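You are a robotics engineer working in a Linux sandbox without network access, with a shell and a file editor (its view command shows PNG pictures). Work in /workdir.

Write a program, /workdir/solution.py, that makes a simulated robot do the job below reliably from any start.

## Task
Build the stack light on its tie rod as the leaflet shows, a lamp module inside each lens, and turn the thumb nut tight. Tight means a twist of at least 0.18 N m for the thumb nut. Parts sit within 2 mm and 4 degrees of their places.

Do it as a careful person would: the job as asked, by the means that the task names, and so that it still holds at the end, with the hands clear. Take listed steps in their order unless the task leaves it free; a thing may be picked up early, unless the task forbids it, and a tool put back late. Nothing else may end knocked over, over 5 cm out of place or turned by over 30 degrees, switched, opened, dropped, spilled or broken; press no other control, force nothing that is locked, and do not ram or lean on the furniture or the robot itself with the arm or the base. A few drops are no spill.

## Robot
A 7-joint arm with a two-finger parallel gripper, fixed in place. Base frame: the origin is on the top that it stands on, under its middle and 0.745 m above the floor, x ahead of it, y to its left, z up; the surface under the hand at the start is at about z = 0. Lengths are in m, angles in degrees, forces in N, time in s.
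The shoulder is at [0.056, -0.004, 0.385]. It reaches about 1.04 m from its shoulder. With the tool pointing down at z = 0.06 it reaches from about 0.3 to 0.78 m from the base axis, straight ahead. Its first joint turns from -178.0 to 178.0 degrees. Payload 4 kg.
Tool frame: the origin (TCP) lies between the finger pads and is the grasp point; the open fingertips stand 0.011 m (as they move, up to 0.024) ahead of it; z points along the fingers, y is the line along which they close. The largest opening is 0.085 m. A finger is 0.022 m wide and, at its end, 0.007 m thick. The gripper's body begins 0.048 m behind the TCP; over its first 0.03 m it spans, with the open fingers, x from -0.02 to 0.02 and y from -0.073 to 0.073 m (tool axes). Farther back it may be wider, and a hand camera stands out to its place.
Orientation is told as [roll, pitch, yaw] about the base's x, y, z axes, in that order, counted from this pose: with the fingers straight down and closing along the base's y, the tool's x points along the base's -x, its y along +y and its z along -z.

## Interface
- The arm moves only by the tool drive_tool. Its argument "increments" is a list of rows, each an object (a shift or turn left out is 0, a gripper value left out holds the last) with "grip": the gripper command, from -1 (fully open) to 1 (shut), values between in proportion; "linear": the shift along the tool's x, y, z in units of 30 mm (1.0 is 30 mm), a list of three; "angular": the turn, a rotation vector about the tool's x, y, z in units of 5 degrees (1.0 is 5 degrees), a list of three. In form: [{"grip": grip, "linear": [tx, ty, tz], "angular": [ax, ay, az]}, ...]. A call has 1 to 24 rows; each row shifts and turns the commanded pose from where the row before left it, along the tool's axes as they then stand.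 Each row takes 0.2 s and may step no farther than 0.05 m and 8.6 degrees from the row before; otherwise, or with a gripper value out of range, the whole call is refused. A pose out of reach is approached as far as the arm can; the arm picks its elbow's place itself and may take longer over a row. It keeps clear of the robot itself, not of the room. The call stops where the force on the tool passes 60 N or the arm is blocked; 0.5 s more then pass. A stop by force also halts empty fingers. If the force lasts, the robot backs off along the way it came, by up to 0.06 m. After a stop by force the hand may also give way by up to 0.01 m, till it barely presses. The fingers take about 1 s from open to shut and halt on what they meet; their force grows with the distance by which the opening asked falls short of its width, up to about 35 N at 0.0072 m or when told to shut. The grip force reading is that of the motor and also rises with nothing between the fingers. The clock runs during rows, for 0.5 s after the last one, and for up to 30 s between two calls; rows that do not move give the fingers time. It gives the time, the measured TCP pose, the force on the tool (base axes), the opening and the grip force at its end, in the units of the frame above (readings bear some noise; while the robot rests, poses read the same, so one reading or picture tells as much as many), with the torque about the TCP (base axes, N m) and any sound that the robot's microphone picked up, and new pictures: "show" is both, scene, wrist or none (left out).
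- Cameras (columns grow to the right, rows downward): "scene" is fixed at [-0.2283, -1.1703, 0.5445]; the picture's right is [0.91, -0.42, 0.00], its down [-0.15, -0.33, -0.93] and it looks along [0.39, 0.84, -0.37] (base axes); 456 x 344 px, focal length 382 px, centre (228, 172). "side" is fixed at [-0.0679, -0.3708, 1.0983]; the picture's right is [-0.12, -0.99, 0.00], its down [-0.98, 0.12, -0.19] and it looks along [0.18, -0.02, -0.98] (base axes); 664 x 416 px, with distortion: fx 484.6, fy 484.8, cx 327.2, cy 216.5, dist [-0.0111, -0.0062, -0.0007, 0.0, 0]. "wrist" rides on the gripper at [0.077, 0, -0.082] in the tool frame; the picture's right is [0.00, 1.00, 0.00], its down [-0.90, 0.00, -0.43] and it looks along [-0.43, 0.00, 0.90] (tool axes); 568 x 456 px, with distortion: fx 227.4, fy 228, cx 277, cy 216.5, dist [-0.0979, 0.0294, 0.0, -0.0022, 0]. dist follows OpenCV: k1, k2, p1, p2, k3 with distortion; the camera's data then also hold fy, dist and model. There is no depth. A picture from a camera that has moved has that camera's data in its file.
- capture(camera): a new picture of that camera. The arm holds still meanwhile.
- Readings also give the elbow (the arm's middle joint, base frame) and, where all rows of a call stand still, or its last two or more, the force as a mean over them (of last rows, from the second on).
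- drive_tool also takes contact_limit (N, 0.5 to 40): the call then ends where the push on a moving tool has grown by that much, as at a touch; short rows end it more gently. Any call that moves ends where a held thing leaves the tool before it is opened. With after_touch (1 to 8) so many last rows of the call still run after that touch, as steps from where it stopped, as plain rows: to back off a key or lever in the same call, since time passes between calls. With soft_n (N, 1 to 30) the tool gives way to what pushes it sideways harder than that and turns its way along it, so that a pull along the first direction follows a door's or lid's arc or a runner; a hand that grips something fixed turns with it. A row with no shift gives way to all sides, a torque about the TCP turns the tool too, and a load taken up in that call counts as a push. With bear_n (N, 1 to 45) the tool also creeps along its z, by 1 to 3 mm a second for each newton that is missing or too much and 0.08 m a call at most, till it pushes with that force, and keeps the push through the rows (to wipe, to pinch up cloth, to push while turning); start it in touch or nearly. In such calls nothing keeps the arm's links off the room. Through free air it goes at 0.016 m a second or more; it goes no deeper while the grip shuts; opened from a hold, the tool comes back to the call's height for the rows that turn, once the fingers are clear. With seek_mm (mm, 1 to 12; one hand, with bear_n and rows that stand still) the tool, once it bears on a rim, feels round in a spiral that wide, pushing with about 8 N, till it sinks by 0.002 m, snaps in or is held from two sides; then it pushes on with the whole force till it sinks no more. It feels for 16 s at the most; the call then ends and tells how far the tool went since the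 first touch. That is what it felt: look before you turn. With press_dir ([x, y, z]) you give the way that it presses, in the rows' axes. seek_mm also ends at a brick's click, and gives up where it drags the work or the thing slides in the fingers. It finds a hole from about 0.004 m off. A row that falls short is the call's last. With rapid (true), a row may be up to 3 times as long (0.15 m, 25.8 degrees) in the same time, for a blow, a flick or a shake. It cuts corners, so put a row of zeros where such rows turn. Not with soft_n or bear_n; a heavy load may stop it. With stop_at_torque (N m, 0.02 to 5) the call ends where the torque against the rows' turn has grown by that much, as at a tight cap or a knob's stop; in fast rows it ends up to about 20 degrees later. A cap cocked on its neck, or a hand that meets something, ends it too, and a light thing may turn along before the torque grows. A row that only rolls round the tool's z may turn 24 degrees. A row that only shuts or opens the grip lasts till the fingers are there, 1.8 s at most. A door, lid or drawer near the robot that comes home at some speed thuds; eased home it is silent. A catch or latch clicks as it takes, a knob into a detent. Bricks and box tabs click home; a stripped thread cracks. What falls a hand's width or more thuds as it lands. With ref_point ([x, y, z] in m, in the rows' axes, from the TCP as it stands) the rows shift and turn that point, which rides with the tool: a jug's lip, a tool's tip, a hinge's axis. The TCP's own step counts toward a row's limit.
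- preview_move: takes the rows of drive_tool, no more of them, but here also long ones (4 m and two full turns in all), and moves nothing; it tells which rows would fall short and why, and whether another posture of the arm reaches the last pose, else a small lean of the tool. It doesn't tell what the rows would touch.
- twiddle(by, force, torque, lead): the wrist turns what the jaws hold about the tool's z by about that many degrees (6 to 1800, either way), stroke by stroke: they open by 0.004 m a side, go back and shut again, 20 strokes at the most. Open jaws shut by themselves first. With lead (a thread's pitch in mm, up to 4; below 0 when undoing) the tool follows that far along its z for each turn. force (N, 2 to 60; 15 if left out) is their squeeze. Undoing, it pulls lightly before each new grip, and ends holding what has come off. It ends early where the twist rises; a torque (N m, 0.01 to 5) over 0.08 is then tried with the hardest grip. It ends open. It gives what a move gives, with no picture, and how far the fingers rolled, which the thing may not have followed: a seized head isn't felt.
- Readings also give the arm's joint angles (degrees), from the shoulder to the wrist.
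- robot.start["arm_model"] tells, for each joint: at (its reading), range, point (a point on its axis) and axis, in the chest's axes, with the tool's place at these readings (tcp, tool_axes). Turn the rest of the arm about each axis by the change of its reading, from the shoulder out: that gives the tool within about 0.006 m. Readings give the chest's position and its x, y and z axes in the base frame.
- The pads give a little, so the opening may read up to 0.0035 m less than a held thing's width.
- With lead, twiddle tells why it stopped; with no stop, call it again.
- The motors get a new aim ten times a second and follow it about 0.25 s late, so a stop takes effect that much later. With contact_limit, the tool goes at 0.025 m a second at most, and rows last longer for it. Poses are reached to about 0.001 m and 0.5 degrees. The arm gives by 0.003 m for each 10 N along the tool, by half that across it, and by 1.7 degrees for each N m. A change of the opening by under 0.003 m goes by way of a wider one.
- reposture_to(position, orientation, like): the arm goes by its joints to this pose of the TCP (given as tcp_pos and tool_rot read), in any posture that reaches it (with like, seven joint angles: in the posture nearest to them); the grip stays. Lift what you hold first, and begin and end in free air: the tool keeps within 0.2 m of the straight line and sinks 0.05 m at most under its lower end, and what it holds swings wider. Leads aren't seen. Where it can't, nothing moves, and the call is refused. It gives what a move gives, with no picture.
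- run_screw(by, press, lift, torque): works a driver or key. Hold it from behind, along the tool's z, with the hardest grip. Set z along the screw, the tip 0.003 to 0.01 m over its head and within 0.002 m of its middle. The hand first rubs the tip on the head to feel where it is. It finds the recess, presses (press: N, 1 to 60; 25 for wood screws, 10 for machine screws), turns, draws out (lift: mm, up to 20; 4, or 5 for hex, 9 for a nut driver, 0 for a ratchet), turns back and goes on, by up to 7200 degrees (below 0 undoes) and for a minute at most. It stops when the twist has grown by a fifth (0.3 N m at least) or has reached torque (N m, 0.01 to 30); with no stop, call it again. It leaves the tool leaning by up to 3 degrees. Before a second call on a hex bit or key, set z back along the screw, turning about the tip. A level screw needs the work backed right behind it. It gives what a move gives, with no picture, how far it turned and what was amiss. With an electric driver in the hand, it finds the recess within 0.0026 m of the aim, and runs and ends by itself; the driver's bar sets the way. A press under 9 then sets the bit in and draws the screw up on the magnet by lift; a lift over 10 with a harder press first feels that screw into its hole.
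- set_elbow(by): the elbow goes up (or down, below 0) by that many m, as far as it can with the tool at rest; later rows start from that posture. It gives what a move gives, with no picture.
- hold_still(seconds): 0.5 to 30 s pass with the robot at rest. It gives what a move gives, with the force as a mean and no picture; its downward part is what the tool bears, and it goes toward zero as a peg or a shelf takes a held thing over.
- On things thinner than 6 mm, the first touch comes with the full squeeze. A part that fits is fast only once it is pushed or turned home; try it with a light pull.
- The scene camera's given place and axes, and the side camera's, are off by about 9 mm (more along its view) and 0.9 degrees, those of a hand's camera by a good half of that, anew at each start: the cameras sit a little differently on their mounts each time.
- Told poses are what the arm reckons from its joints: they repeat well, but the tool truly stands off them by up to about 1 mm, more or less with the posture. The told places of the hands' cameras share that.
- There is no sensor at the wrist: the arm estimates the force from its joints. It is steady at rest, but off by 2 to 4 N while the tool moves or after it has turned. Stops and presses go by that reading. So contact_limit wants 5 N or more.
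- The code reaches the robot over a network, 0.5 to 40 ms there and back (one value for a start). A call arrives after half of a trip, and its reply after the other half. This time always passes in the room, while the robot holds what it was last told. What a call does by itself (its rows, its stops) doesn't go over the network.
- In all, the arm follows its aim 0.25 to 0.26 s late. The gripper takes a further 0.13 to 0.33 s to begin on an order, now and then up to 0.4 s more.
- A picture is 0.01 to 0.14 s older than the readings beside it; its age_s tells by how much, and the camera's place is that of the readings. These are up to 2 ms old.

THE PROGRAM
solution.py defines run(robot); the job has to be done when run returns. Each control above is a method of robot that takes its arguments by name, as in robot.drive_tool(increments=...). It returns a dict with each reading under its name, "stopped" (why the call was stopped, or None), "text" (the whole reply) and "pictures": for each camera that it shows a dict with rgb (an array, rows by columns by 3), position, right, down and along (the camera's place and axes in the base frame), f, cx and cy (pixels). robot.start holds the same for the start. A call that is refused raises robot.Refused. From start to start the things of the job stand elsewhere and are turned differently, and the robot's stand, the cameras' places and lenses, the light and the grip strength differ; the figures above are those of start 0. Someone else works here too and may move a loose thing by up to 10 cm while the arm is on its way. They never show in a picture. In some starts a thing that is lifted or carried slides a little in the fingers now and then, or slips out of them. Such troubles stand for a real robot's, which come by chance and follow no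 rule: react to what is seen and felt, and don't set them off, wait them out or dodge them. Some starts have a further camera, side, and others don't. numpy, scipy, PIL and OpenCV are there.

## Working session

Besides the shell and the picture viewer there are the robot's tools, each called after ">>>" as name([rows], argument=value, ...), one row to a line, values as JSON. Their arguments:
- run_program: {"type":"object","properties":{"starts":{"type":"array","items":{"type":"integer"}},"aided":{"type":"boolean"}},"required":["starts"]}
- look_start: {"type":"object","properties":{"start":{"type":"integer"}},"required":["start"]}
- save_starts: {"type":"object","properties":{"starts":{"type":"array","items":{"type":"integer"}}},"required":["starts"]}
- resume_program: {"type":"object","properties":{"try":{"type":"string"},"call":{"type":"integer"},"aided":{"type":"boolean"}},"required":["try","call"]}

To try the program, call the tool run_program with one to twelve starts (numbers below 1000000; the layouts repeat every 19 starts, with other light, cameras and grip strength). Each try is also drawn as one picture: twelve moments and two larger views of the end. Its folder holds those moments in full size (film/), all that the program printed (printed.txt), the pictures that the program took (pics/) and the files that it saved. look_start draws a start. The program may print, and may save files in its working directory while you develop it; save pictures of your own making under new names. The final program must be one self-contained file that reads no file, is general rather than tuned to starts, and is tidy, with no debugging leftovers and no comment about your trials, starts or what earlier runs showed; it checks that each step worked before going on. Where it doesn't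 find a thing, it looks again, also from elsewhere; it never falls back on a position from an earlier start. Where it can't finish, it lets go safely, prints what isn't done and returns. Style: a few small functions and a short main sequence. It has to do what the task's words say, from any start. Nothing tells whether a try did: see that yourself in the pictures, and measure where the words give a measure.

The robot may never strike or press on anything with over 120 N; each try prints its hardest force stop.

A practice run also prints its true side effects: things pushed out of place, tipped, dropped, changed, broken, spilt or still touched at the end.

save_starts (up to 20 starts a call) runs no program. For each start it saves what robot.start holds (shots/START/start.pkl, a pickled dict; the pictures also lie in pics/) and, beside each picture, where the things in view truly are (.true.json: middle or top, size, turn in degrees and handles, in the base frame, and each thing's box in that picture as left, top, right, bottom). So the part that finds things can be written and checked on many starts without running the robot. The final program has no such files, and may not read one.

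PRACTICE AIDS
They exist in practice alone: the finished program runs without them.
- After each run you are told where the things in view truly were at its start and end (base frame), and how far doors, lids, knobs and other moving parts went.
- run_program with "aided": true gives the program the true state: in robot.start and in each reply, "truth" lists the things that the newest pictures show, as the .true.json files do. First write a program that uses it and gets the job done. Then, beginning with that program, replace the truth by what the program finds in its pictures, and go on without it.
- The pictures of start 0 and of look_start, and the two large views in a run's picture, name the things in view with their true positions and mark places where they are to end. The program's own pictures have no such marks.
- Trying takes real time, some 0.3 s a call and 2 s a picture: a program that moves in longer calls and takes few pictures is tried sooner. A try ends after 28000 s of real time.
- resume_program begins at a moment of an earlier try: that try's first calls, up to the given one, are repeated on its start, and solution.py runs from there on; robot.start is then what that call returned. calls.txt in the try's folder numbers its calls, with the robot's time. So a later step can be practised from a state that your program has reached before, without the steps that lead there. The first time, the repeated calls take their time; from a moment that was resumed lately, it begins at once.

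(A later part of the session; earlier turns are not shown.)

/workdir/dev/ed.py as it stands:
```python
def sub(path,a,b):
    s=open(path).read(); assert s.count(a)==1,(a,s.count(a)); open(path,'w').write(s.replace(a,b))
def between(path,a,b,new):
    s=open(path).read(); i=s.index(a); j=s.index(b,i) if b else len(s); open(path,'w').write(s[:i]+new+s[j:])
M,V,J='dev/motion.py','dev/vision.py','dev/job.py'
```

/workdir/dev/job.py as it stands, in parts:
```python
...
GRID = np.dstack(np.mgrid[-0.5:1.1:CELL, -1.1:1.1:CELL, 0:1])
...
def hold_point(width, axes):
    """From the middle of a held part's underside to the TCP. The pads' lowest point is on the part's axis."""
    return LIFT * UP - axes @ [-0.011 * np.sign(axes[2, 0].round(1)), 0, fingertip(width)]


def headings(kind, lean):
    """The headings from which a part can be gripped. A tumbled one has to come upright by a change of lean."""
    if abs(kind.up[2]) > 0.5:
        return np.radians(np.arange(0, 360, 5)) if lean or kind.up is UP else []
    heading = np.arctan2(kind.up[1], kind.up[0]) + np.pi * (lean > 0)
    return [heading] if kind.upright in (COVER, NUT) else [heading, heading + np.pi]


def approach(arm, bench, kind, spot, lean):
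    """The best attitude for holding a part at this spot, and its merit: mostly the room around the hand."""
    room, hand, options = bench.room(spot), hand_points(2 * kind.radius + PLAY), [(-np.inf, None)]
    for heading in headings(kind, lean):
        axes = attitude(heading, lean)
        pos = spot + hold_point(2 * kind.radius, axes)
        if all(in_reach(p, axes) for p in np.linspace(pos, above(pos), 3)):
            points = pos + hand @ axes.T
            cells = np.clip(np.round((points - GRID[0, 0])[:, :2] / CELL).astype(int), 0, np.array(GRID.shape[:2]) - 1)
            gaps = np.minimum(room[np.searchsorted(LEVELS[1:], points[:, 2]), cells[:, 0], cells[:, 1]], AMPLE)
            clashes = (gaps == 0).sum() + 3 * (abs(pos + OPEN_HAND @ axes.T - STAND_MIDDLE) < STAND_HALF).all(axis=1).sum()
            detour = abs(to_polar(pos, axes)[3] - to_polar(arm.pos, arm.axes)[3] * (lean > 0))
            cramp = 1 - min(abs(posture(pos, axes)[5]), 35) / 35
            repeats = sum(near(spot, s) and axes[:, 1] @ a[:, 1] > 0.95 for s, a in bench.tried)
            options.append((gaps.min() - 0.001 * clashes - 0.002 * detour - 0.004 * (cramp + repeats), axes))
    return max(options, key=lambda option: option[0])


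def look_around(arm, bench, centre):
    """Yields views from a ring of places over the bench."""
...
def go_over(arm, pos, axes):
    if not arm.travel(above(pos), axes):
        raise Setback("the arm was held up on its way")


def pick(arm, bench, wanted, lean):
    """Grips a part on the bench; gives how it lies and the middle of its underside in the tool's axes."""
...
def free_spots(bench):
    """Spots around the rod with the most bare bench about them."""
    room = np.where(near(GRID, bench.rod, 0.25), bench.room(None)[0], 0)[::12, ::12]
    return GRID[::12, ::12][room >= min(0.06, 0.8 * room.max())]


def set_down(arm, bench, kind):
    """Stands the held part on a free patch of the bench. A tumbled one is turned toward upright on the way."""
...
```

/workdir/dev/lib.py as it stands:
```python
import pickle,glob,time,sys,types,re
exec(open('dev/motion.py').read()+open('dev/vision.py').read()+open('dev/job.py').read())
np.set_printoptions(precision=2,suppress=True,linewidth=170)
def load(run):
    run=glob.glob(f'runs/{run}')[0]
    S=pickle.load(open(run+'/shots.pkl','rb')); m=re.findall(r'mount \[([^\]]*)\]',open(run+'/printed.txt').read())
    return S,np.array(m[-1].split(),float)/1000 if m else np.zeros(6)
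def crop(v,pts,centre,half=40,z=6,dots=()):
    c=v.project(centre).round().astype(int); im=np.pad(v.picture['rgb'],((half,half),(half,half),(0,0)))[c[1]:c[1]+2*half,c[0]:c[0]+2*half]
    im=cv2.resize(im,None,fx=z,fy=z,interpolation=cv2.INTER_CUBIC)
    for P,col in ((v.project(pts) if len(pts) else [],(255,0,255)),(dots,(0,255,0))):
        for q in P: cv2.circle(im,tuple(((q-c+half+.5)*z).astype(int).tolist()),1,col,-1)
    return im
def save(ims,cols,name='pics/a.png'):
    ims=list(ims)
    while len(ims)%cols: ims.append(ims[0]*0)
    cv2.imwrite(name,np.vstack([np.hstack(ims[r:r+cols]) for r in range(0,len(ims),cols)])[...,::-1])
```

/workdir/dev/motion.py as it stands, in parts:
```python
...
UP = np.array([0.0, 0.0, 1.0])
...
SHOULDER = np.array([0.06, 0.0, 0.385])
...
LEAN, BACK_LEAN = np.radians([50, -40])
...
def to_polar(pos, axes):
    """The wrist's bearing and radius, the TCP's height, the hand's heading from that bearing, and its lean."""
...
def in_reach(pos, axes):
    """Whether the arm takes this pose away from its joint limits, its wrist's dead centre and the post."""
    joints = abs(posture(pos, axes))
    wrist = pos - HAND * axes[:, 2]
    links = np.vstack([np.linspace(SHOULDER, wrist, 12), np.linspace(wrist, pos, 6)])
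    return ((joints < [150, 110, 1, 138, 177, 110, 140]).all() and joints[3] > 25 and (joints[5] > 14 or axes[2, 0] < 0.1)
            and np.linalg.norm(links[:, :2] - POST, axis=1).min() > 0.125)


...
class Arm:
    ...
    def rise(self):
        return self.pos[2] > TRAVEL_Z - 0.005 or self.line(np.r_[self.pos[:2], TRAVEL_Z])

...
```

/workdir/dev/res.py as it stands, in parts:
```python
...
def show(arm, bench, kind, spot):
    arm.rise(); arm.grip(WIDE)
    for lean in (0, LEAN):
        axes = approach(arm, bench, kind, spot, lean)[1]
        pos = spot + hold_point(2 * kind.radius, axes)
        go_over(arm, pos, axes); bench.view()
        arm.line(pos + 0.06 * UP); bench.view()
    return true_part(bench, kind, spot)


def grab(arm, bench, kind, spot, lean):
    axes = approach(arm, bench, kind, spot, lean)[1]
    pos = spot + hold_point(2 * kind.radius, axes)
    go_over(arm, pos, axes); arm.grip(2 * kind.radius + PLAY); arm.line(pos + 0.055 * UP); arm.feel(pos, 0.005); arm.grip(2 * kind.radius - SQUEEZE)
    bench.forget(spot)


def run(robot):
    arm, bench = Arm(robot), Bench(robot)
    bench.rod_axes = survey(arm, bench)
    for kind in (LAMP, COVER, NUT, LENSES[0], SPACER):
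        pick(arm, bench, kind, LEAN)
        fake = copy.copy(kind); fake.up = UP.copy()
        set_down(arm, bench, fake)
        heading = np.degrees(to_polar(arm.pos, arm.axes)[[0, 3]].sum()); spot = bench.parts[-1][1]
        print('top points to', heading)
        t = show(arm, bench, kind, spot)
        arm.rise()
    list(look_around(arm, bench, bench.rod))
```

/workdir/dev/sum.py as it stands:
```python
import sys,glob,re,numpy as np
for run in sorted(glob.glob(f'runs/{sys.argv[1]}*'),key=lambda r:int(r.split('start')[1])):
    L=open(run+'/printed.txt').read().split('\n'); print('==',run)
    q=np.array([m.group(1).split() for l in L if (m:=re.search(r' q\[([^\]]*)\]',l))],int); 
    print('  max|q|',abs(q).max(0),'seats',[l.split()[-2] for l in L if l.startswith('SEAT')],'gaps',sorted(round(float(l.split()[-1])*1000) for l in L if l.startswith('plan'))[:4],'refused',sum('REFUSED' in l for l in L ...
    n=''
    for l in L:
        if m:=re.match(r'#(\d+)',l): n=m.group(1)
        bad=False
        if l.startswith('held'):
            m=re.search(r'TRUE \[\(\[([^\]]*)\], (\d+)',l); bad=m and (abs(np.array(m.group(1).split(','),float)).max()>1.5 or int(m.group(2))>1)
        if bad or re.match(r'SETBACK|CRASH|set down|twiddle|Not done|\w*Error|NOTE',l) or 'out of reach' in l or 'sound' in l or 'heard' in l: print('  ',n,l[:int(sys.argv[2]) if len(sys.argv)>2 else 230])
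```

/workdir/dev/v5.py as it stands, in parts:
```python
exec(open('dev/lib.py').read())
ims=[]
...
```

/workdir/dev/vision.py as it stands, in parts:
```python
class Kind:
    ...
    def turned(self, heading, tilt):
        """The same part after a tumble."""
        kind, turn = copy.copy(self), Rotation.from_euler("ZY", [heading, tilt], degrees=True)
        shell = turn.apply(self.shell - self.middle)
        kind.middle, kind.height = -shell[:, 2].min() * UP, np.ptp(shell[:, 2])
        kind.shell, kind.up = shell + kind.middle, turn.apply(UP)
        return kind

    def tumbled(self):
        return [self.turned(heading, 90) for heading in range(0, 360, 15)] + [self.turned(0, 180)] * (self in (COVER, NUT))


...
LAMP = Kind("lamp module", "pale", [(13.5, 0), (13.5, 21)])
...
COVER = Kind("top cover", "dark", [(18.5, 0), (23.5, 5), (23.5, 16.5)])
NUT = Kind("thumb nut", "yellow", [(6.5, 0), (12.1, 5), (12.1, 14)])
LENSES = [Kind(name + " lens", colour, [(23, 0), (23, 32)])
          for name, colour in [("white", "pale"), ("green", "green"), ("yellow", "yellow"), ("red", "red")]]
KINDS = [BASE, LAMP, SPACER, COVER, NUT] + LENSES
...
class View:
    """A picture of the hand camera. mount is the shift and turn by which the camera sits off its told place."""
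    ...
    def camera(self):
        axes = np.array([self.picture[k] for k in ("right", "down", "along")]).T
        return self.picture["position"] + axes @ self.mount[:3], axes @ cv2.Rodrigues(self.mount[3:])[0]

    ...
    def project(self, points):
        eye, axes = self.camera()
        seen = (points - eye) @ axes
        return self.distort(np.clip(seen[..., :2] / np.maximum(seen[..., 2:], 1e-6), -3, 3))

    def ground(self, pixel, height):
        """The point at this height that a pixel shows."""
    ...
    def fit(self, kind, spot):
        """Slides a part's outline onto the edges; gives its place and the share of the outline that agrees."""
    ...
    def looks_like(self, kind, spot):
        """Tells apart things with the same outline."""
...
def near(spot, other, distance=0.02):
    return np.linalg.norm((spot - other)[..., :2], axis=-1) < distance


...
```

```bash
cd /workdir; python3 dev/sum.py 029; grep -hE "^(TRUTH|top points|  File|Setback)|REFUSED|STOP" runs/029_start*/printed.txt | cut -c1-200
```

```text
== runs/029_start5
  max|q| [109  79  32 138 121 109 136] seats [] gaps [8, 8, 12, 12] refused 0
   56 set down lamp module [ 0.028 -0.38   0.   ] -0.6981317007977318 0.01199577214540163
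   103 set down top cover [ 0.124 -0.332  0.   ] -0.6981317007977318 0.011762394043165262
   152 set down thumb nut [ 0.028 -0.476  0.   ] -0.6981317007977318 0.010917655338075746
   205 set down white lens [ 0.364 -0.284  0.   ] -0.6981317007977318 0.010886256851463497
   254 set down tier spacer [ 0.412 -0.38   0.   ] -0.6981317007977318 0.010385117364476854
== runs/029_start6
  max|q| [ 71  72  28 137 133  88  55] seats [] gaps [11, 12] refused 0
   62 set down lamp module [0.316 0.052 0.   ] -0.6981317007977318 0.011046070319704861
   77 CRASH Traceback (most recent call last):
   77 TypeError: 'NoneType' object is not subscriptable
top points to -95.00000000000001
TRUTH {'name': 'lamp module', 'centre': [0.03, -0.379, 0.014], 'size': [0.027, 0.027, 0.021], 'yaw': 175.0, 'tilt': 90, 'foot_top_z': [-0.003, 0.03]}
top points to -90.00000000000001
TRUTH {'name': 'top cover', 'centre': [0.122, -0.334, 0.024], 'size': [0.047, 0.047, 0.017], 'yaw': -177.0, 'tilt': 90, 'foot_top_z': [0.0, 0.047]}
top points to -50.00000000000002
TRUTH {'name': 'thumb nut', 'centre': [0.031, -0.476, 0.013], 'size': [0.026, 0.026, 0.014], 'yaw': -139.0, 'tilt': 90, 'foot_top_z': [-0.005, 0.031]}
top points to -90.00000000000001
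TRUTH {'name': 'white lens', 'centre': [0.366, -0.285, 0.023], 'size': [0.046, 0.046, 0.032], 'yaw': 0.0, 'tilt': 90, 'foot_top_z': [-0.001, 0.047]}
top points to -109.99999999999999
TRUTH {'name': 'tier spacer', 'centre': [0.404, -0.377, 0.023], 'size': [0.047, 0.047, 0.018], 'yaw': 160.0, 'tilt': 90, 'foot_top_z': [-0.006, 0.052]}
top points to 59.99999999999997
  File "solution.py", line 779, in run
  File "solution.py", line 748, in run
  File "solution.py", line 726, in show
  File "solution.py", line 422, in hold_point
```

```bash
cd /workdir; python3 - <<'E'
exec(open('dev/lib.py').read())
S,m=load('029_start5'); ii=[i for i,p in enumerate(S) if 'show' in p['tag']]; print(ii,len(S))
ims=[]
for j in range(4):
  for i in ii[j::4]:
    p=S[i]; v=View(p,m); t=min((t for t in p['truth'] if t['tilt']==90),key=lambda t:np.linalg.norm(np.subtract(t['centre'],p['tcp_pos'])[:2]))
    ims.append(crop(v,[],np.array(t['centre']),*((24,5) if j%2==0 else (60,2))))
save(ims,5)
E
```

```text
[13, 14, 15, 16, 19, 20, 21, 22, 25, 26, 27, 28, 31, 32, 33, 34, 37, 38, 39, 40] 48
```

View /workdir/pics/a.png

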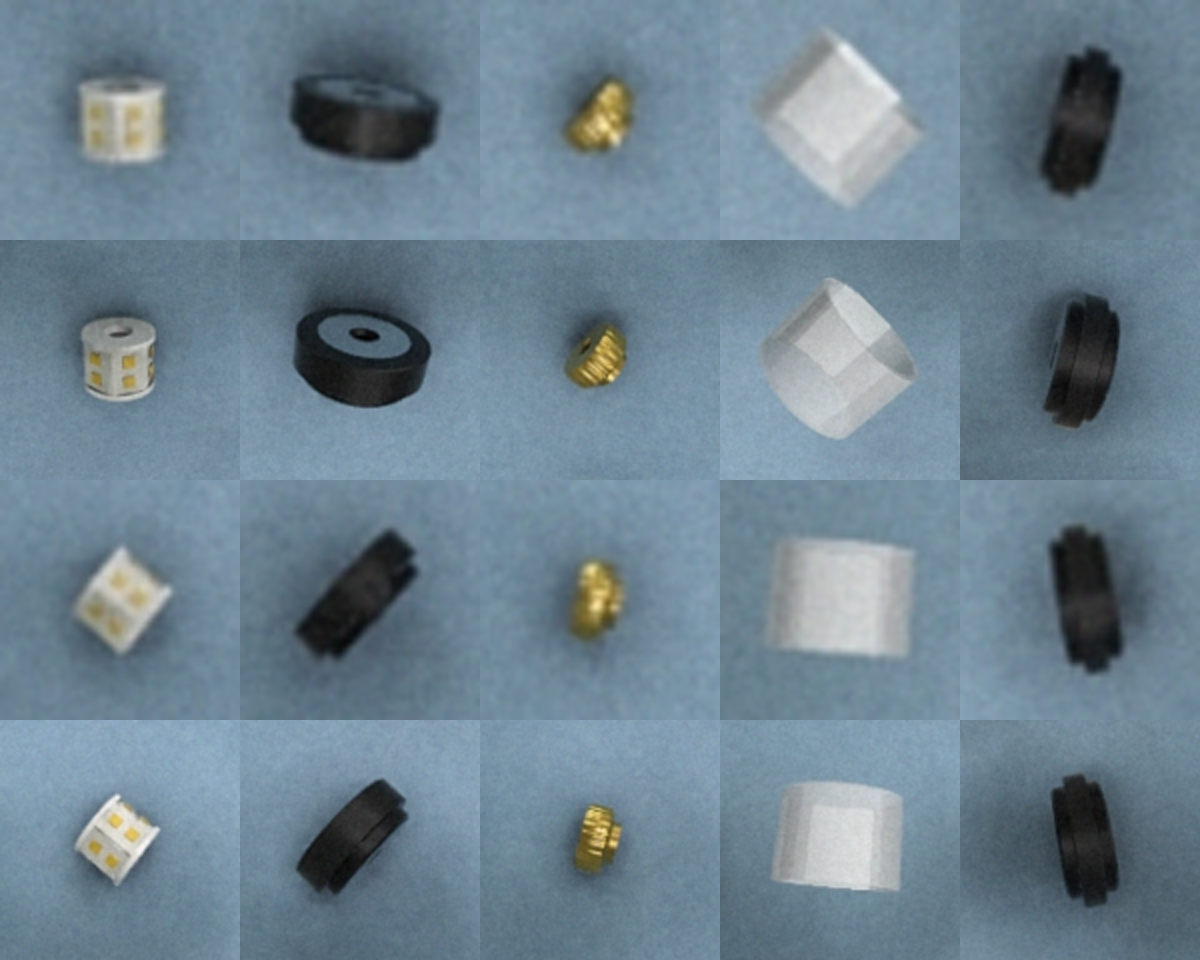

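```bash
cd /workdir; python3 - <<'E'
exec(open('dev/ed.py').read())
between('dev/res.py','    for kind in (LAMP, COVER',None,'''    for kind in (LAMP, COVER, NUT, LENSES[1]):
        pick(arm, bench, kind, LEAN)
        fake = copy.copy(kind); fake.up = UP.copy()
        set_down(arm, bench, fake)
        heading = np.degrees(to_polar(arm.pos, arm.axes)[[0, 3]].sum()); spot = bench.parts[-1][1]
        t = show(arm, bench, kind, spot)
        spot = np.r_[t['centre'][:2], 0]
        lying = kind.turned(heading + 180, 90)
        grab(arm, bench, lying, spot, 0)
        set_down(arm, bench, lying)
        t = show(arm, bench, kind, bench.parts[-1][1])
        arm.rise()
    list(look_around(arm, bench, bench.rod))
''')
sub(J,'room = np.where(near(GRID, bench.rod, 0.25), bench','room = np.where(near(GRID, bench.rod, 0.25) & ~near(GRID, SHOULDER, 0.33), bench')
E
cat dev/motion.py dev/vision.py dev/job.py dev/res.py dev/spy.py > solution.py
```

```text
(no output)
```

>>> run_program(starts=[6,2,4], aided=true)

```text
start 6: the program ran to its end; ended at 529 s after 328 calls; force stops 0; side effects: none; picture: runs/030_start6/film.png
truly, at the start (base frame, m): lamp module middle [0.398, -0.112, 0.011], turned 149.0 degrees; white lens middle [0.327, -0.281, 0.016], turned -108.0 degrees; tier spacer middle [0.391, 0.116, 0.009], turned 170.0 degrees; lamp module middle [0.408, -0.019, 0.011], turned -130.0 degrees; green lens middle [0.779, -0.271, 0.016], turned 96.0 degrees; tier spacer middle [0.361, -0.2, 0.009], turned -52.0 degrees; lamp module middle [0.336, -0.028, 0.011], turned -124.0 degrees; yellow lens middle [0.568, -0.337, 0.016], turned 85.0 degrees; tier spacer middle [0.63, -0.259, 0.009], turned -37.0 degrees; lamp module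 middle [0.558, 0.061, 0.011], turned -117.0 degrees; red lens middle [0.601, -0.025, 0.016], turned -147.0 degrees; top cover middle [0.305, -0.118, 0.009], turned -129.0 degrees; thumb nut middle [0.479, -0.264, 0.007], turned 119.0 degrees; stack light leaflet middle [0.713, 0.092, 0.133], turned -45.0 degrees
truly, at the end (base frame, m): lamp module middle [0.641, -0.132, 0.011], turned -175.0 degrees; white lens middle [0.327, -0.281, 0.016], turned -108.0 degrees; tier spacer middle [0.391, 0.116, 0.009], turned 170.0 degrees; lamp module middle [0.408, -0.019, 0.011], turned -130.0 degrees; green lens middle [0.779, -0.271, 0.016], turned 96.0 degrees; tier spacer middle [0.361, -0.2, 0.009], turned -52.0 degrees; lamp module middle [0.336, -0.028, 0.011], turned -124.0 degrees; yellow lens middle [0.568, -0.337, 0.016], turned 85.0 degrees; tier spacer middle [0.63, -0.259, 0.009], turned -37.0 degrees; lamp module middle [0.558, 0.061, 0.011], turned -117.0 degrees; red lens middle [0.601, -0.025, 0.016], turned -147.0 degrees; top cover middle [0.505, 0.013, 0.009], turned 163.0 degrees; thumb nut middle [0.414, -0.284, 0.013], turned 90.0 degrees; conveyor roller middle [0.759, -0.502, 0.018], turned 45.0 degrees; conveyor roller middle [0.796, -0.465, 0.018], turned 45.0 degrees; conveyor roller middle [0.833, -0.429, 0.018], turned 45.0 degrees

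start 2: the program ran to its end; ended at 318 s after 194 calls; force stops 0; side effects: none; picture: runs/030_start2/film.png
truly, at the start (base frame, m): lamp module middle [0.13, -0.597, 0.011], turned -32.0 degrees; white lens middle [0.188, -0.823, 0.016], turned 70.0 degrees; tier spacer middle [0.424, -0.379, 0.009], turned -111.0 degrees; lamp module middle [0.284, -0.654, 0.011], turned -34.0 degrees; green lens middle [0.271, -0.553, 0.016], turned -141.0 degrees; tier spacer middle [0.352, -0.611, 0.009], turned 87.0 degrees; lamp module middle [0.218, -0.336, 0.011], turned -170.0 degrees; yellow lens middle [0.097, -0.496, 0.016], turned -153.0 degrees; tier spacer middle [0.194, -0.636, 0.009], turned 98.0 degrees; lamp module middle [0.265, -0.362, 0.011], turned 9.0 degrees; red lens middle [0.372, -0.46, 0.016], turned 45.0 degrees; top cover middle [0.12, -0.394, 0.009], turned -100.0 degrees; thumb nut middle [0.355, -0.378, 0.007], turned 135.0 degrees
truly, at the end (base frame, m): lamp module middle [0.13, -0.597, 0.011], turned -32.0 degrees; white lens middle [0.188, -0.823, 0.016], turned 70.0 degrees; tier spacer middle [0.424, -0.379, 0.009], turned -111.0 degrees; lamp module middle [0.284, -0.654, 0.011], turned -34.0 degrees; green lens middle [0.271, -0.553, 0.016], turned -141.0 degrees; tier spacer middle [0.352, -0.611, 0.009], turned 87.0 degrees; lamp module middle [0.218, -0.336, 0.011], turned -170.0 degrees; yellow lens middle [0.097, -0.496, 0.016], turned -153.0 degrees; tier spacer middle [0.194, -0.636, 0.009], turned 98.0 degrees; lamp module middle [0.03, -0.564, 0.011], turned 42.0 degrees; red lens middle [0.372, -0.46, 0.016], turned 45.0 degrees; top cover middle [0.031, -0.382, 0.024], turned -5.0 degrees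; thumb nut middle [0.355, -0.378, 0.007], turned 135.0 degrees

start 4: the program ran to its end; ended at 349 s after 211 calls; force stops 0; side effects: none; picture: runs/030_start4/film.png
truly, at the start (base frame, m): lamp module middle [0.311, 0.608, 0.011], turned -104.0 degrees; white lens middle [0.282, 0.214, 0.016], turned 19.0 degrees; tier spacer middle [0.268, 0.508, 0.009], turned -125.0 degrees; lamp module middle [0.326, 0.352, 0.011], turned -75.0 degrees; green lens middle [0.357, 0.033, 0.016], turned -84.0 degrees; tier spacer middle [0.177, 0.106, 0.009], turned 117.0 degrees; lamp module middle [0.33, 0.677, 0.011], turned 12.0 degrees; yellow lens middle [0.079, 0.518, 0.016], turned -159.0 degrees; tier spacer middle [0.36, 0.27, 0.009], turned 93.0 degrees; lamp module middle [0.395, 0.501, 0.011], turned 149.0 degrees; red lens middle [0.172, 0.452, 0.016], turned 175.0 degrees; top cover middle [0.195, 0.263, 0.009], turned 24.0 degrees; thumb nut middle [0.379, 0.394, 0.007], turned 143.0 degrees
truly, at the end (base frame, m): lamp module middle [0.308, 0.573, 0.011], turned -64.0 degrees; white lens middle [0.282, 0.214, 0.016], turned 19.0 degrees; tier spacer middle [0.268, 0.508, 0.009], turned -125.0 degrees; lamp module middle [0.326, 0.352, 0.011], turned -75.0 degrees; green lens middle [0.357, 0.033, 0.016], turned -84.0 degrees; tier spacer middle [0.177, 0.106, 0.009], turned 117.0 degrees; lamp module middle [0.33, 0.677, 0.011], turned 12.0 degrees; yellow lens middle [0.079, 0.518, 0.016], turned -159.0 degrees; tier spacer middle [0.36, 0.27, 0.009], turned 93.0 degrees; lamp module middle [0.395, 0.501, 0.011], turned 149.0 degrees; red lens middle [0.172, 0.452, 0.016], turned 175.0 degrees; top cover middle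 [0.029, 0.39, 0.023], turned -175.0 degrees; thumb nut middle [0.379, 0.394, 0.007], turned 143.0 degrees
```

```bash
cd /workdir; grep -hE "^(TRUTH|  File|Setback)|STOP" runs/030_start*/printed.txt | sed "s/'size.*'yaw/yaw/" | cut -c1-120
```

```text
TRUTH {'name': 'lamp module', 'centre': [0.027, -0.381, 0.014], yaw': -5.0, 'tilt': 90, 'foot_top_z': [-0.005, 0.032]}
TRUTH {'name': 'lamp module', 'centre': [0.03, -0.564, 0.011], yaw': 42.0, 'tilt': 0, 'foot_top_z': [0.0, 0.021]}
TRUTH {'name': 'top cover', 'centre': [0.031, -0.382, 0.024], yaw': -5.0, 'tilt': 90, 'foot_top_z': [-0.007, 0.054]}
  File "solution.py", line 783, in run
  File "solution.py", line 750, in run
  File "solution.py", line 734, in grab
  File "solution.py", line 422, in hold_point
TRUTH {'name': 'lamp module', 'centre': [0.021, 0.388, 0.013], yaw': 4.0, 'tilt': 90, 'foot_top_z': [-0.003, 0.03]}
TRUTH {'name': 'lamp module', 'centre': [0.308, 0.573, 0.011], yaw': -64.0, 'tilt': 0, 'foot_top_z': [0.0, 0.021]}
TRUTH {'name': 'top cover', 'centre': [0.029, 0.39, 0.023], yaw': -175.0, 'tilt': 90, 'foot_top_z': [-0.006, 0.052]}
  File "solution.py", line 783, in run
  File "solution.py", line 750, in run
  File "solution.py", line 734, in grab
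  File "solution.py", line 422, in hold_point
TRUTH {'name': 'lamp module', 'centre': [0.511, 0.005, 0.014], yaw': -130.0, 'tilt': 90, 'foot_top_z': [-0.005, 0.032]}
TRUTH {'name': 'lamp module', 'centre': [0.641, -0.132, 0.011], yaw': -175.0, 'tilt': 0, 'foot_top_z': [0.0, 0.021]}
TRUTH {'name': 'top cover', 'centre': [0.509, 0.002, 0.024], yaw': -130.0, 'tilt': 90, 'foot_top_z': [-0.009, 0.056]}
TRUTH {'name': 'top cover', 'centre': [0.505, 0.013, 0.009], yaw': 163.0, 'tilt': 180, 'foot_top_z': [0.0, 0.017]}
TRUTH {'name': 'thumb nut', 'centre': [0.414, -0.284, 0.013], yaw': 90.0, 'tilt': 90, 'foot_top_z': [-0.006, 0.031]}
  File "solution.py", line 783, in run
  File "solution.py", line 750, in run
  File "solution.py", line 734, in grab
  File "solution.py", line 422, in hold_point
```

```bash
cd /workdir; python3 - <<'E'
exec(open('dev/ed.py').read())
sub(M,'177, 110, 140]','177, 110, 172]')
sub(J,'''    return [heading] if kind.upright in (COVER, NUT) else [heading, heading + np.pi]''','''    return heading + np.radians([-7, 7] if kind.upright in (COVER, NUT) else [0, 180])''')
sub('dev/res.py','lying = kind.turned(heading + 180, 90)','lying = kind.turned(heading + 180, 90); lying.upright = COVER')
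sub('dev/res.py','set_down(arm, bench, lying)','lying.upright = kind; set_down(arm, bench, lying)')
sub('dev/res.py','(LAMP, COVER, NUT, LENSES[1])','(NUT, LAMP, COVER, LENSES[1])')
sub('dev/res.py','''    axes = approach(arm, bench, kind, spot, lean)[1]
    pos = spot + hold_point(2 * kind.radius, axes)
    go_over(arm, pos, axes); arm.grip''','''    axes = max([approach(arm, bench, kind, spot, lean) for lean in (0, LEAN)], key=lambda o: o[0])[1]
    pos = spot + hold_point(2 * kind.radius, axes)
    go_over(arm, pos, axes); arm.grip''')
E
cat dev/motion.py dev/vision.py dev/job.py dev/res.py dev/spy.py > solution.py
```

```text
(no output)
```

>>> run_program(starts=[2,4], aided=true)

```text
start 2: the program ran to its end; ended at 149 s after 90 calls; force stops 0; side effects: none; picture: runs/031_start2/film.png
truly, at the start (base frame, m): lamp module middle [0.13, -0.597, 0.011], turned -32.0 degrees; white lens middle [0.188, -0.823, 0.016], turned 70.0 degrees; tier spacer middle [0.424, -0.379, 0.009], turned -111.0 degrees; lamp module middle [0.284, -0.654, 0.011], turned -34.0 degrees; green lens middle [0.271, -0.553, 0.016], turned -141.0 degrees; tier spacer middle [0.352, -0.611, 0.009], turned 87.0 degrees; lamp module middle [0.218, -0.336, 0.011], turned -170.0 degrees; yellow lens middle [0.097, -0.496, 0.016], turned -153.0 degrees; tier spacer middle [0.194, -0.636, 0.009], turned 98.0 degrees; lamp module middle [0.265, -0.362, 0.011], turned 9.0 degrees; red lens middle [0.372, -0.46, 0.016], turned 45.0 degrees; top cover middle [0.12, -0.394, 0.009], turned -100.0 degrees; thumb nut middle [0.355, -0.378, 0.007], turned 135.0 degrees
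truly, at the end (base frame, m): lamp module middle [0.13, -0.597, 0.011], turned -32.0 degrees; white lens middle [0.188, -0.823, 0.016], turned 70.0 degrees; tier spacer middle [0.424, -0.379, 0.009], turned -111.0 degrees; lamp module middle [0.284, -0.654, 0.011], turned -34.0 degrees; green lens middle [0.271, -0.553, 0.016], turned -141.0 degrees; tier spacer middle [0.352, -0.611, 0.009], turned 87.0 degrees; lamp module middle [0.218, -0.336, 0.011], turned -170.0 degrees; yellow lens middle [0.097, -0.496, 0.016], turned -153.0 degrees; tier spacer middle [0.194, -0.636, 0.009], turned 98.0 degrees; lamp module middle [0.265, -0.362, 0.011], turned 9.0 degrees; red lens middle [0.372, -0.46, 0.016], turned 45.0 degrees; top cover middle [0.12, -0.394, 0.009], turned -100.0 degrees; thumb nut middle [0.028, -0.381, 0.013], turned 175.0 degrees

start 4: the program ran to its end; ended at 169 s after 102 calls; force stops 0; side effects: none; picture: runs/031_start4/film.png
truly, at the start (base frame, m): lamp module middle [0.311, 0.608, 0.011], turned -104.0 degrees; white lens middle [0.282, 0.214, 0.016], turned 19.0 degrees; tier spacer middle [0.268, 0.508, 0.009], turned -125.0 degrees; lamp module middle [0.326, 0.352, 0.011], turned -75.0 degrees; green lens middle [0.357, 0.033, 0.016], turned -84.0 degrees; tier spacer middle [0.177, 0.106, 0.009], turned 117.0 degrees; lamp module middle [0.33, 0.677, 0.011], turned 12.0 degrees; yellow lens middle [0.079, 0.518, 0.016], turned -159.0 degrees; tier spacer middle [0.36, 0.27, 0.009], turned 93.0 degrees; lamp module middle [0.395, 0.501, 0.011], turned 149.0 degrees; red lens middle [0.172, 0.452, 0.016], turned 175.0 degrees; top cover middle [0.195, 0.263, 0.009], turned 24.0 degrees; thumb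 nut middle [0.379, 0.394, 0.007], turned 143.0 degrees
truly, at the end (base frame, m): lamp module middle [0.311, 0.608, 0.011], turned -104.0 degrees; white lens middle [0.282, 0.214, 0.016], turned 19.0 degrees; tier spacer middle [0.268, 0.508, 0.009], turned -125.0 degrees; lamp module middle [0.326, 0.352, 0.011], turned -75.0 degrees; green lens middle [0.357, 0.033, 0.016], turned -84.0 degrees; tier spacer middle [0.177, 0.106, 0.009], turned 117.0 degrees; lamp module middle [0.33, 0.677, 0.011], turned 12.0 degrees; yellow lens middle [0.079, 0.518, 0.016], turned -159.0 degrees; tier spacer middle [0.36, 0.27, 0.009], turned 93.0 degrees; lamp module middle [0.395, 0.501, 0.011], turned 149.0 degrees; red lens middle [0.172, 0.452, 0.016], turned 175.0 degrees; top cover middle [0.195, 0.263, 0.009], turned 24.0 degrees; thumb nut middle [0.028, 0.389, 0.013], turned 5.0 degrees
```

```bash
cd /workdir; python3 dev/sum.py 031 | grep max; grep -hE "^(TRUTH|  File|Setback)|STOP" runs/031_start*/printed.txt | sed "s/'size.*'yaw/yaw/; s/'foot.*//" | cut -c1-120; python3 - <<'E'
exec(open('dev/lib.py').read())
ims=[]
for run in ('031_start2','031_start4'):
  S,m=load(run); ii=[i for i,p in enumerate(S) if 'show' in p['tag']]; print(ii,len(S))
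  for k in range(3):
   for i in ii[8*k+4:8*k+8]+[ii[8*k]-2,ii[8*k]-1] if len(ii)>=8*k+8 else []:
    p=S[i]; v=View(p,m); t=min(p['truth'],key=lambda t:np.linalg.norm(np.subtract(t['centre'],p['tcp_pos'])[:2]))
    ims.append(crop(v,[],np.array(t['centre']),*((20,5) if p['tcp_pos'][2]>.2 else (25,4) if k<2 else (50,2))))
save(ims,6)
E
```

```text
  max|q| [110  73  32 138 112 106  67] seats [] gaps [12, 12] refused 0
  max|q| [ 98  76  38 137 152 107  57] seats [] gaps [12, 12] refused 3
TRUTH {'name': 'thumb nut', 'centre': [0.028, -0.381, 0.013], yaw': 175.0, 'tilt': 90, 
  File "solution.py", line 783, in run
  File "solution.py", line 750, in run
  File "solution.py", line 734, in grab
  File "solution.py", line 422, in hold_point
TRUTH {'name': 'thumb nut', 'centre': [0.028, 0.389, 0.013], yaw': 5.0, 'tilt': 90, 
  File "solution.py", line 783, in run
  File "solution.py", line 750, in run
  File "solution.py", line 734, in grab
  File "solution.py", line 422, in hold_point
[12, 13, 14, 15] 16
[12, 13, 14, 15] 16Traceback (most recent call last):
  File "<stdin>", line 9, in <module>
  File "<string>", line 17, in save
    return _nx.concatenate(arrs, 0, dtype=dtype, casting=casting)
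           ~~~~~~~~~~~~~~~^^^^^^^^^^^^^^^^^^^^^^^^^^^^^^^^^^^^^^^
ValueError: need at least one array to concatenate
```

View /workdir/pics/a.png

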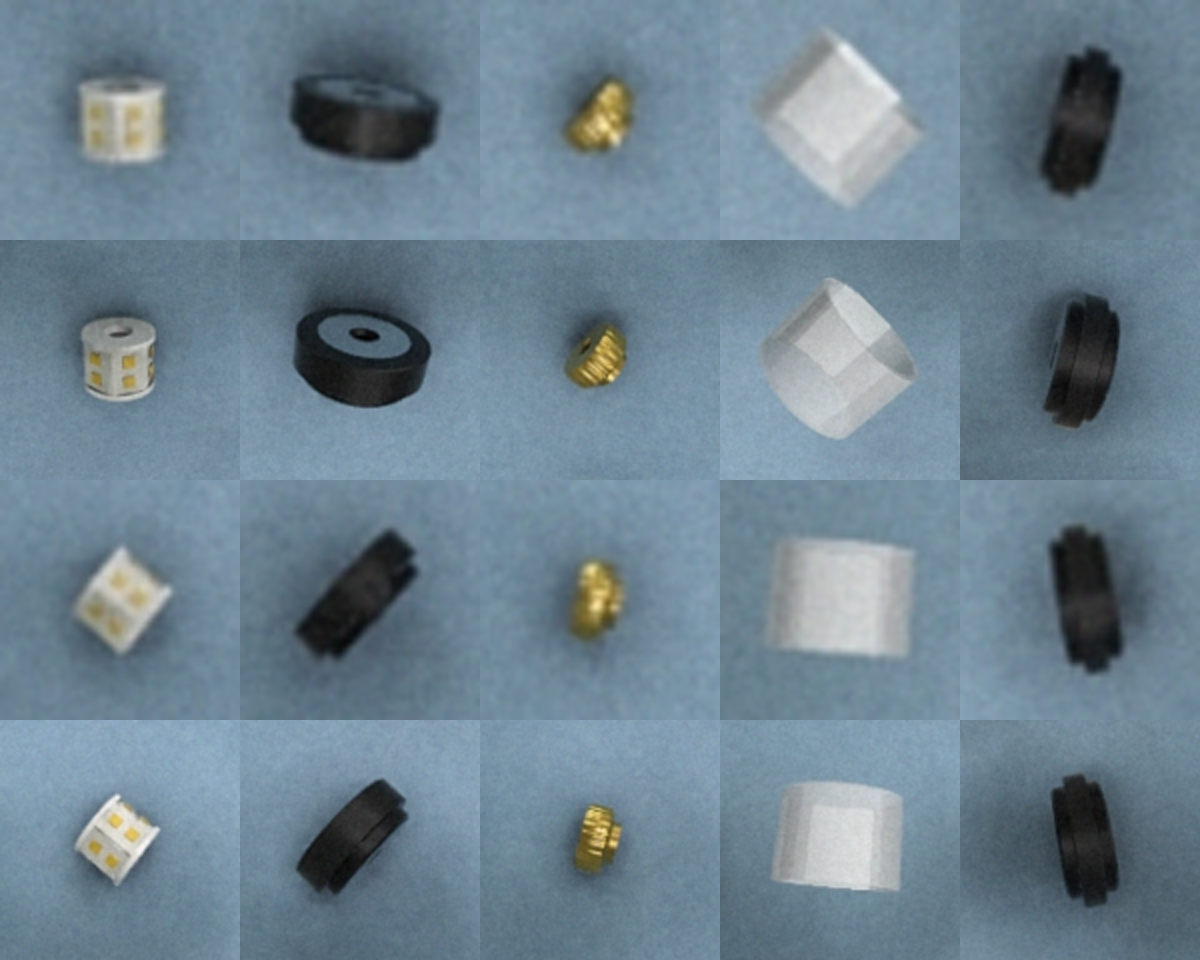

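```bash
cd /workdir; python3 - <<'E'
exec(open('dev/ed.py').read())
sub(J,'''detour = abs(to_polar(pos, axes)[3] - to_polar(arm.pos, arm.axes)[3] * (lean > 0))''','''detour = abs(to_polar(pos, axes)[3] - handy_swing)''')
sub(J,'''    for heading in headings(kind, lean):''','''    handy_swing = to_polar(arm.pos, arm.axes)[3] if lean > 0 else 0.8 * (lean < 0)
    for heading in headings(kind, lean):''')
sub(J,'[-7, 7] if','[-10, 0, 10] if')
E
cat dev/motion.py dev/vision.py dev/job.py dev/res.py dev/spy.py > solution.py
cat > dev/v6.py <<'E'
exec(open('dev/lib.py').read())
S,m=load(sys.argv[1])
for i,p in enumerate(S):
    v=View(p,m); eye=v.camera()[0]
    for t in p['truth']:
        if t['tilt']<80: continue
        k=[k for k in KINDS if k.name==t['name']][0]; c=np.r_[t['centre'][:2],0]
        if np.linalg.norm(eye-c)>1.4*eye[2]: continue
        t0=time.time(); R=[]
        for q in [k]+k.tumbled():
            s,a=v.fit(q,v.ground(v.project(np.array(t['centre'])),q.middle[2])-q.middle); R.append((a,q,s))
        a,q,s=max(R,key=lambda r:r[0])
        h=np.degrees(np.arctan2(q.up[1],q.up[0]))
        opp=max(r[0] for r in R if r[1].up@q.up<-0.9) if abs(q.up[2])<.5 or k in (NUT,COVER) else 0
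        print(i,k.name[:9],'z%.2f ang%d'%(eye[2],np.degrees(np.arccos(eye[2]/np.linalg.norm(eye-c)))),'best %.2f opp %.2f upright %.2f'%(a,opp,R[0][0]),v.looks_like(k,R[0][2]),'upz',round(q.up[2]),'dh',round((h-t['yaw']-90+180)%360-180),((s-c)[:2]*1000).round(1))
E
python3 dev/v6.py 029_start5 | sort -k2,3 -s
```

```text
13 lamp modu z0.38 ang11 best 0.87 opp 0.87 upright 0.52 False upz 0 dh 65 [-0.6 -0.1]
14 lamp modu z0.17 ang25 best 0.74 opp 0.74 upright 0.34 False upz 0 dh 95 [ 0.8 -1.1]
15 lamp modu z0.41 ang2 best 0.88 opp 0.88 upright 0.56 False upz 0 dh 20 [-1.1 -0.5]
16 lamp modu z0.20 ang5 best 0.73 opp 0.73 upright 0.35 False upz 0 dh -70 [-0.2  0.5]
17 lamp modu z0.41 ang35 best 0.84 opp 0.00 upright 0.84 False upz 1 dh 95 [-0.2 -1.8]
19 lamp modu z0.38 ang16 best 0.87 opp 0.00 upright 0.87 False upz 1 dh 95 [-0.8  0.6]
20 lamp modu z0.16 ang34 best 0.78 opp 0.78 upright 0.50 False upz 0 dh -10 [ 1.1 -0.1]
21 lamp modu z0.41 ang16 best 0.93 opp 0.93 upright 0.84 False upz 0 dh -70 [-1.  -1.3]
22 lamp modu z0.20 ang32 best 0.88 opp 0.88 upright 0.65 False upz 0 dh -145 [ 1.9 -1.4]
23 lamp modu z0.41 ang10 best 0.94 opp 0.94 upright 0.73 False upz 0 dh 65 [-0.7 -1.1]
24 lamp modu z0.19 ang22 best 0.44 opp 0.44 upright 0.39 False upz 0 dh -145 [1.1 0.1]
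25 lamp modu z0.38 ang24 best 0.80 opp 0.80 upright 0.58 False upz 0 dh -130 [-0.7 -1.7]
27 lamp modu z0.41 ang11 best 0.89 opp 0.89 upright 0.53 False upz 0 dh -160 [-0.7 -0.3]
28 lamp modu z0.20 ang21 best 0.38 opp 0.38 upright 0.00 False upz 0 dh -145 [ 3.  -0.5]
29 lamp modu z0.41 ang31 best 0.00 opp 0.00 upright 0.00 False upz 1 dh 95 [-1.4  1.8]
33 lamp modu z0.41 ang40 best 0.84 opp 0.84 upright 0.67 False upz 0 dh 35 [ 1.8 -1.6]
35 lamp modu z0.41 ang39 best 0.00 opp 0.00 upright 0.00 False upz 1 dh 95 [-1.9 -0.2]
37 lamp modu z0.38 ang38 best 0.78 opp 0.78 upright 0.00 False upz 0 dh -130 [385.8  -6.2]
39 lamp modu z0.41 ang41 best 0.00 opp 0.00 upright 0.00 False upz 1 dh 95 [106.4 -18.6]
41 lamp modu z0.41 ang44 best nan opp 0.00 upright nan False upz 1 dh 95 [nan nan]
42 lamp modu z0.41 ang29 best 0.00 opp 0.00 upright 0.00 False upz 1 dh 95 [-1.8  0.9]
43 lamp modu z0.41 ang34 best 0.00 opp 0.00 upright 0.00 False upz 1 dh 95 [-2.4 -0.4]
44 lamp modu z0.41 ang20 best 0.53 opp 0.53 upright 0.32 False upz 0 dh 5 [ 0.3 -2.4]
45 lamp modu z0.41 ang9 best 0.92 opp 0.00 upright 0.92 False upz 1 dh 95 [ 0.1 -0.2]
46 lamp modu z0.41 ang35 best 0.40 opp 0.40 upright 0.31 False upz 0 dh 95 [-0.6 -0.9]
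47 lamp modu z0.41 ang30 best 0.22 opp 0.22 upright 0.00 False upz 0 dh -40 [ 8.3 -3.7]
25 thumb nut z0.38 ang11 best 0.87 opp 0.70 upright 0.66 False upz 0 dh 4 [-0.5 -0.3]
26 thumb nut z0.17 ang25 best 0.73 opp 0.54 upright 0.47 False upz 0 dh 4 [-0.2 -0. ]
27 thumb nut z0.41 ang2 best 0.80 opp 0.71 upright 0.66 False upz 0 dh 4 [ 0.4 -0.9]
28 thumb nut z0.20 ang6 best 0.66 opp 0.61 upright 0.00 False upz 0 dh -176 [ 1.9 -2.5]
29 thumb nut z0.41 ang24 best 0.00 opp 0.00 upright 0.00 False upz 1 dh 49 [-2.3  1.6]
30 thumb nut z0.19 ang44 best nan opp nan upright nan False upz 1 dh 49 [nan nan]
33 thumb nut z0.41 ang43 best 0.86 opp 0.76 upright 0.00 False upz 0 dh 4 [-1.4 -1. ]
35 thumb nut z0.41 ang40 best 0.00 opp 0.00 upright 0.00 False upz 1 dh 49 [-5.3 -1.3]
37 thumb nut z0.38 ang40 best 0.17 opp 0.16 upright 0.06 False upz 0 dh 19 [349.   62.3]
39 thumb nut z0.41 ang42 best 0.00 opp 0.00 upright 0.00 False upz 1 dh 49 [-4.4 -1.6]
41 thumb nut z0.41 ang41 best 0.00 opp 0.00 upright 0.00 False upz 1 dh 49 [1732.4 -459.7]
42 thumb nut z0.41 ang26 best 0.00 opp 0.00 upright 0.00 False upz 1 dh 49 [-3.1  0.1]
43 thumb nut z0.41 ang36 best 0.00 opp 0.00 upright 0.00 False upz 1 dh 49 [-4.1 -2.2]
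44 thumb nut z0.41 ang27 best 0.35 opp 0.33 upright 0.00 False upz 0 dh -176 [1.5 3.7]
45 thumb nut z0.41 ang13 best 0.86 opp 0.73 upright 0.70 False upz 0 dh 4 [-0.  -0.8]
46 thumb nut z0.41 ang27 best 0.00 opp 0.00 upright 0.00 False upz 1 dh 49 [-2.3  2.3]
47 thumb nut z0.41 ang28 best 0.69 opp 0.67 upright 0.63 False upz 0 dh 64 [-4.  -2.9]
37 tier spac z0.38 ang10 best 0.71 opp 0.71 upright 0.43 False upz 0 dh -175 [ 0.2 -0.6]
38 tier spac z0.16 ang22 best 0.61 opp 0.61 upright 0.22 True upz 0 dh 5 [-0.7 -1.4]
39 tier spac z0.41 ang1 best 0.57 opp 0.57 upright 0.48 False upz 0 dh 155 [ 0.5 -3.6]
40 tier spac z0.20 ang3 best 0.51 opp 0.51 upright 0.24 True upz 0 dh 5 [ 0.4 -0.7]
41 tier spac z0.41 ang23 best 0.42 opp 0.42 upright 0.16 True upz 0 dh -10 [ 2.1 -5.8]
42 tier spac z0.41 ang25 best 0.53 opp 0.53 upright 0.45 True upz 0 dh -85 [ 1.8 -6.1]
43 tier spac z0.41 ang15 best 0.67 opp 0.67 upright 0.31 False upz 0 dh -175 [ 0.8 -1.8]
44 tier spac z0.41 ang29 best 0.72 opp 0.72 upright 0.29 False upz 0 dh 5 [-0.5 -1.4]
45 tier spac z0.41 ang36 best 0.23 opp 0.23 upright 0.15 False upz 0 dh -70 [0.3 0.5]
46 tier spac z0.41 ang39 best 0.00 opp 0.00 upright 0.00 True upz 1 dh 110 [ -91.2 -119.1]
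47 tier spac z0.41 ang23 best 0.11 opp 0.11 upright 0.00 True upz 0 dh -160 [-3.3 -5.6]
19 top cover z0.38 ang11 best 0.78 opp 0.58 upright 0.51 False upz 0 dh -3 [ 0.4 -0.6]
20 top cover z0.16 ang25 best 0.67 opp 0.49 upright 0.35 False upz 0 dh -3 [ 0.3 -1.2]
21 top cover z0.41 ang3 best 0.83 opp 0.72 upright 0.36 False upz 0 dh -3 [ 0.3 -1.8]
22 top cover z0.20 ang6 best 0.83 opp 0.49 upright 0.17 False upz 0 dh -3 [ 0.6 -1.5]
23 top cover z0.41 ang15 best 0.50 opp 0.41 upright 0.00 False upz 0 dh -18 [-0. -1.]
24 top cover z0.19 ang29 best 0.17 opp 0.00 upright 0.07 False upz 0 dh 162 [1.9 1.7]
25 top cover z0.38 ang32 best 0.71 opp 0.62 upright 0.56 False upz 0 dh 57 [-2.7 -2.1]
27 top cover z0.41 ang19 best 0.00 opp 0.00 upright 0.00 False upz 1 dh 87 [3.3 5. ]
28 top cover z0.20 ang36 best 0.00 opp 0.00 upright 0.00 False upz 1 dh 87 [-33.8 -48.8]
29 top cover z0.41 ang31 best 0.00 opp 0.00 upright 0.00 False upz 1 dh 87 [-2.5 10.1]
31 top cover z0.38 ang38 best 0.76 opp 0.72 upright 0.13 False upz 0 dh 177 [ 1.1 -3.2]
33 top cover z0.41 ang31 best 0.79 opp 0.77 upright 0.00 False upz 0 dh 177 [ 0.1 -4.9]
35 top cover z0.41 ang32 best 0.00 opp 0.00 upright 0.00 False upz 1 dh 87 [-10.4   2.2]
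37 top cover z0.38 ang29 best 0.00 opp 0.00 upright 0.00 False upz 1 dh 87 [-9.4  1.8]
39 top cover z0.41 ang33 best 0.00 opp 0.00 upright 0.00 False upz 1 dh 87 [-11.1   1.4]
41 top cover z0.41 ang40 best 0.00 opp 0.00 upright 0.00 False upz 1 dh 87 [ 160.2 -100.1]
42 top cover z0.41 ang24 best 0.00 opp 0.00 upright 0.00 False upz 1 dh 87 [-4.7  6. ]
43 top cover z0.41 ang23 best 0.00 opp 0.00 upright 0.00 False upz 1 dh 87 [-7.4 -0.2]
44 top cover z0.41 ang7 best 0.77 opp 0.74 upright 0.44 False upz 0 dh -3 [ 0.3 -1.1]
45 top cover z0.41 ang10 best 0.75 opp 0.59 upright 0.36 False upz 0 dh -3 [-0.1  0.5]
46 top cover z0.41 ang36 best 0.00 opp 0.00 upright 0.00 False upz 1 dh 87 [-2.5 12. ]
47 top cover z0.41 ang24 best 0.40 opp 0.39 upright 0.20 False upz 0 dh -48 [-5.   1.8]
31 white len z0.38 ang11 best 0.87 opp 0.87 upright 0.40 False upz 0 dh 0 [1.3 0.4]
32 white len z0.16 ang25 best 0.86 opp 0.86 upright 0.00 False upz 0 dh 0 [ 1.1 -0.7]
33 white len z0.41 ang3 best 0.69 opp 0.69 upright 0.44 False upz 0 dh -180 [ 0.8 -0.7]
34 white len z0.20 ang6 best 0.74 opp 0.74 upright 0.24 False upz 0 dh 0 [ 0.6 -0.7]
35 white len z0.41 ang14 best 0.79 opp 0.79 upright 0.34 False upz 0 dh 0 [ 1.3 -0.3]
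36 white len z0.19 ang28 best 0.15 opp 0.15 upright 0.00 False upz 0 dh -60 [ 0.4 -5.2]
37 white len z0.38 ang13 best 0.76 opp 0.76 upright 0.36 False upz 0 dh 0 [ 0.7 -0.4]
38 white len z0.16 ang29 best 0.84 opp 0.84 upright 0.27 False upz 0 dh 0 [ 0.8 -0.3]
39 white len z0.41 ang12 best 0.79 opp 0.79 upright 0.39 False upz 0 dh -180 [ 0.7 -0.6]
40 white len z0.20 ang24 best 0.25 opp 0.25 upright 0.02 False upz 0 dh 90 [-1.5  0.5]
41 white len z0.41 ang33 best 0.40 opp 0.40 upright 0.00 False upz 0 dh 105 [-0.3 -2.9]
42 white len z0.41 ang29 best 0.52 opp 0.52 upright 0.26 False upz 0 dh -90 [3.2 1. ]
43 white len z0.41 ang10 best 0.82 opp 0.82 upright 0.50 False upz 0 dh -180 [ 1.2 -0.7]
44 white len z0.41 ang25 best 0.88 opp 0.88 upright 0.65 False upz 0 dh 15 [ 0.7 -0.7]
45 white len z0.41 ang35 best 0.00 opp 0.00 upright 0.00 False upz 1 dh -90 [4.8 2.2]
46 white len z0.41 ang43 best nan opp 0.00 upright nan False upz 1 dh -90 [nan nan]
47 white len z0.41 ang28 best 0.00 opp 0.00 upright 0.00 False upz 1 dh -90 [2.1 3.4]<string>:234: RuntimeWarning: overflow encountered in square
<string>:235: RuntimeWarning: invalid value encountered in multiply
<string>:235: RuntimeWarning: overflow encountered in multiply
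<string>:235: RuntimeWarning: invalid value encountered in matmul
```

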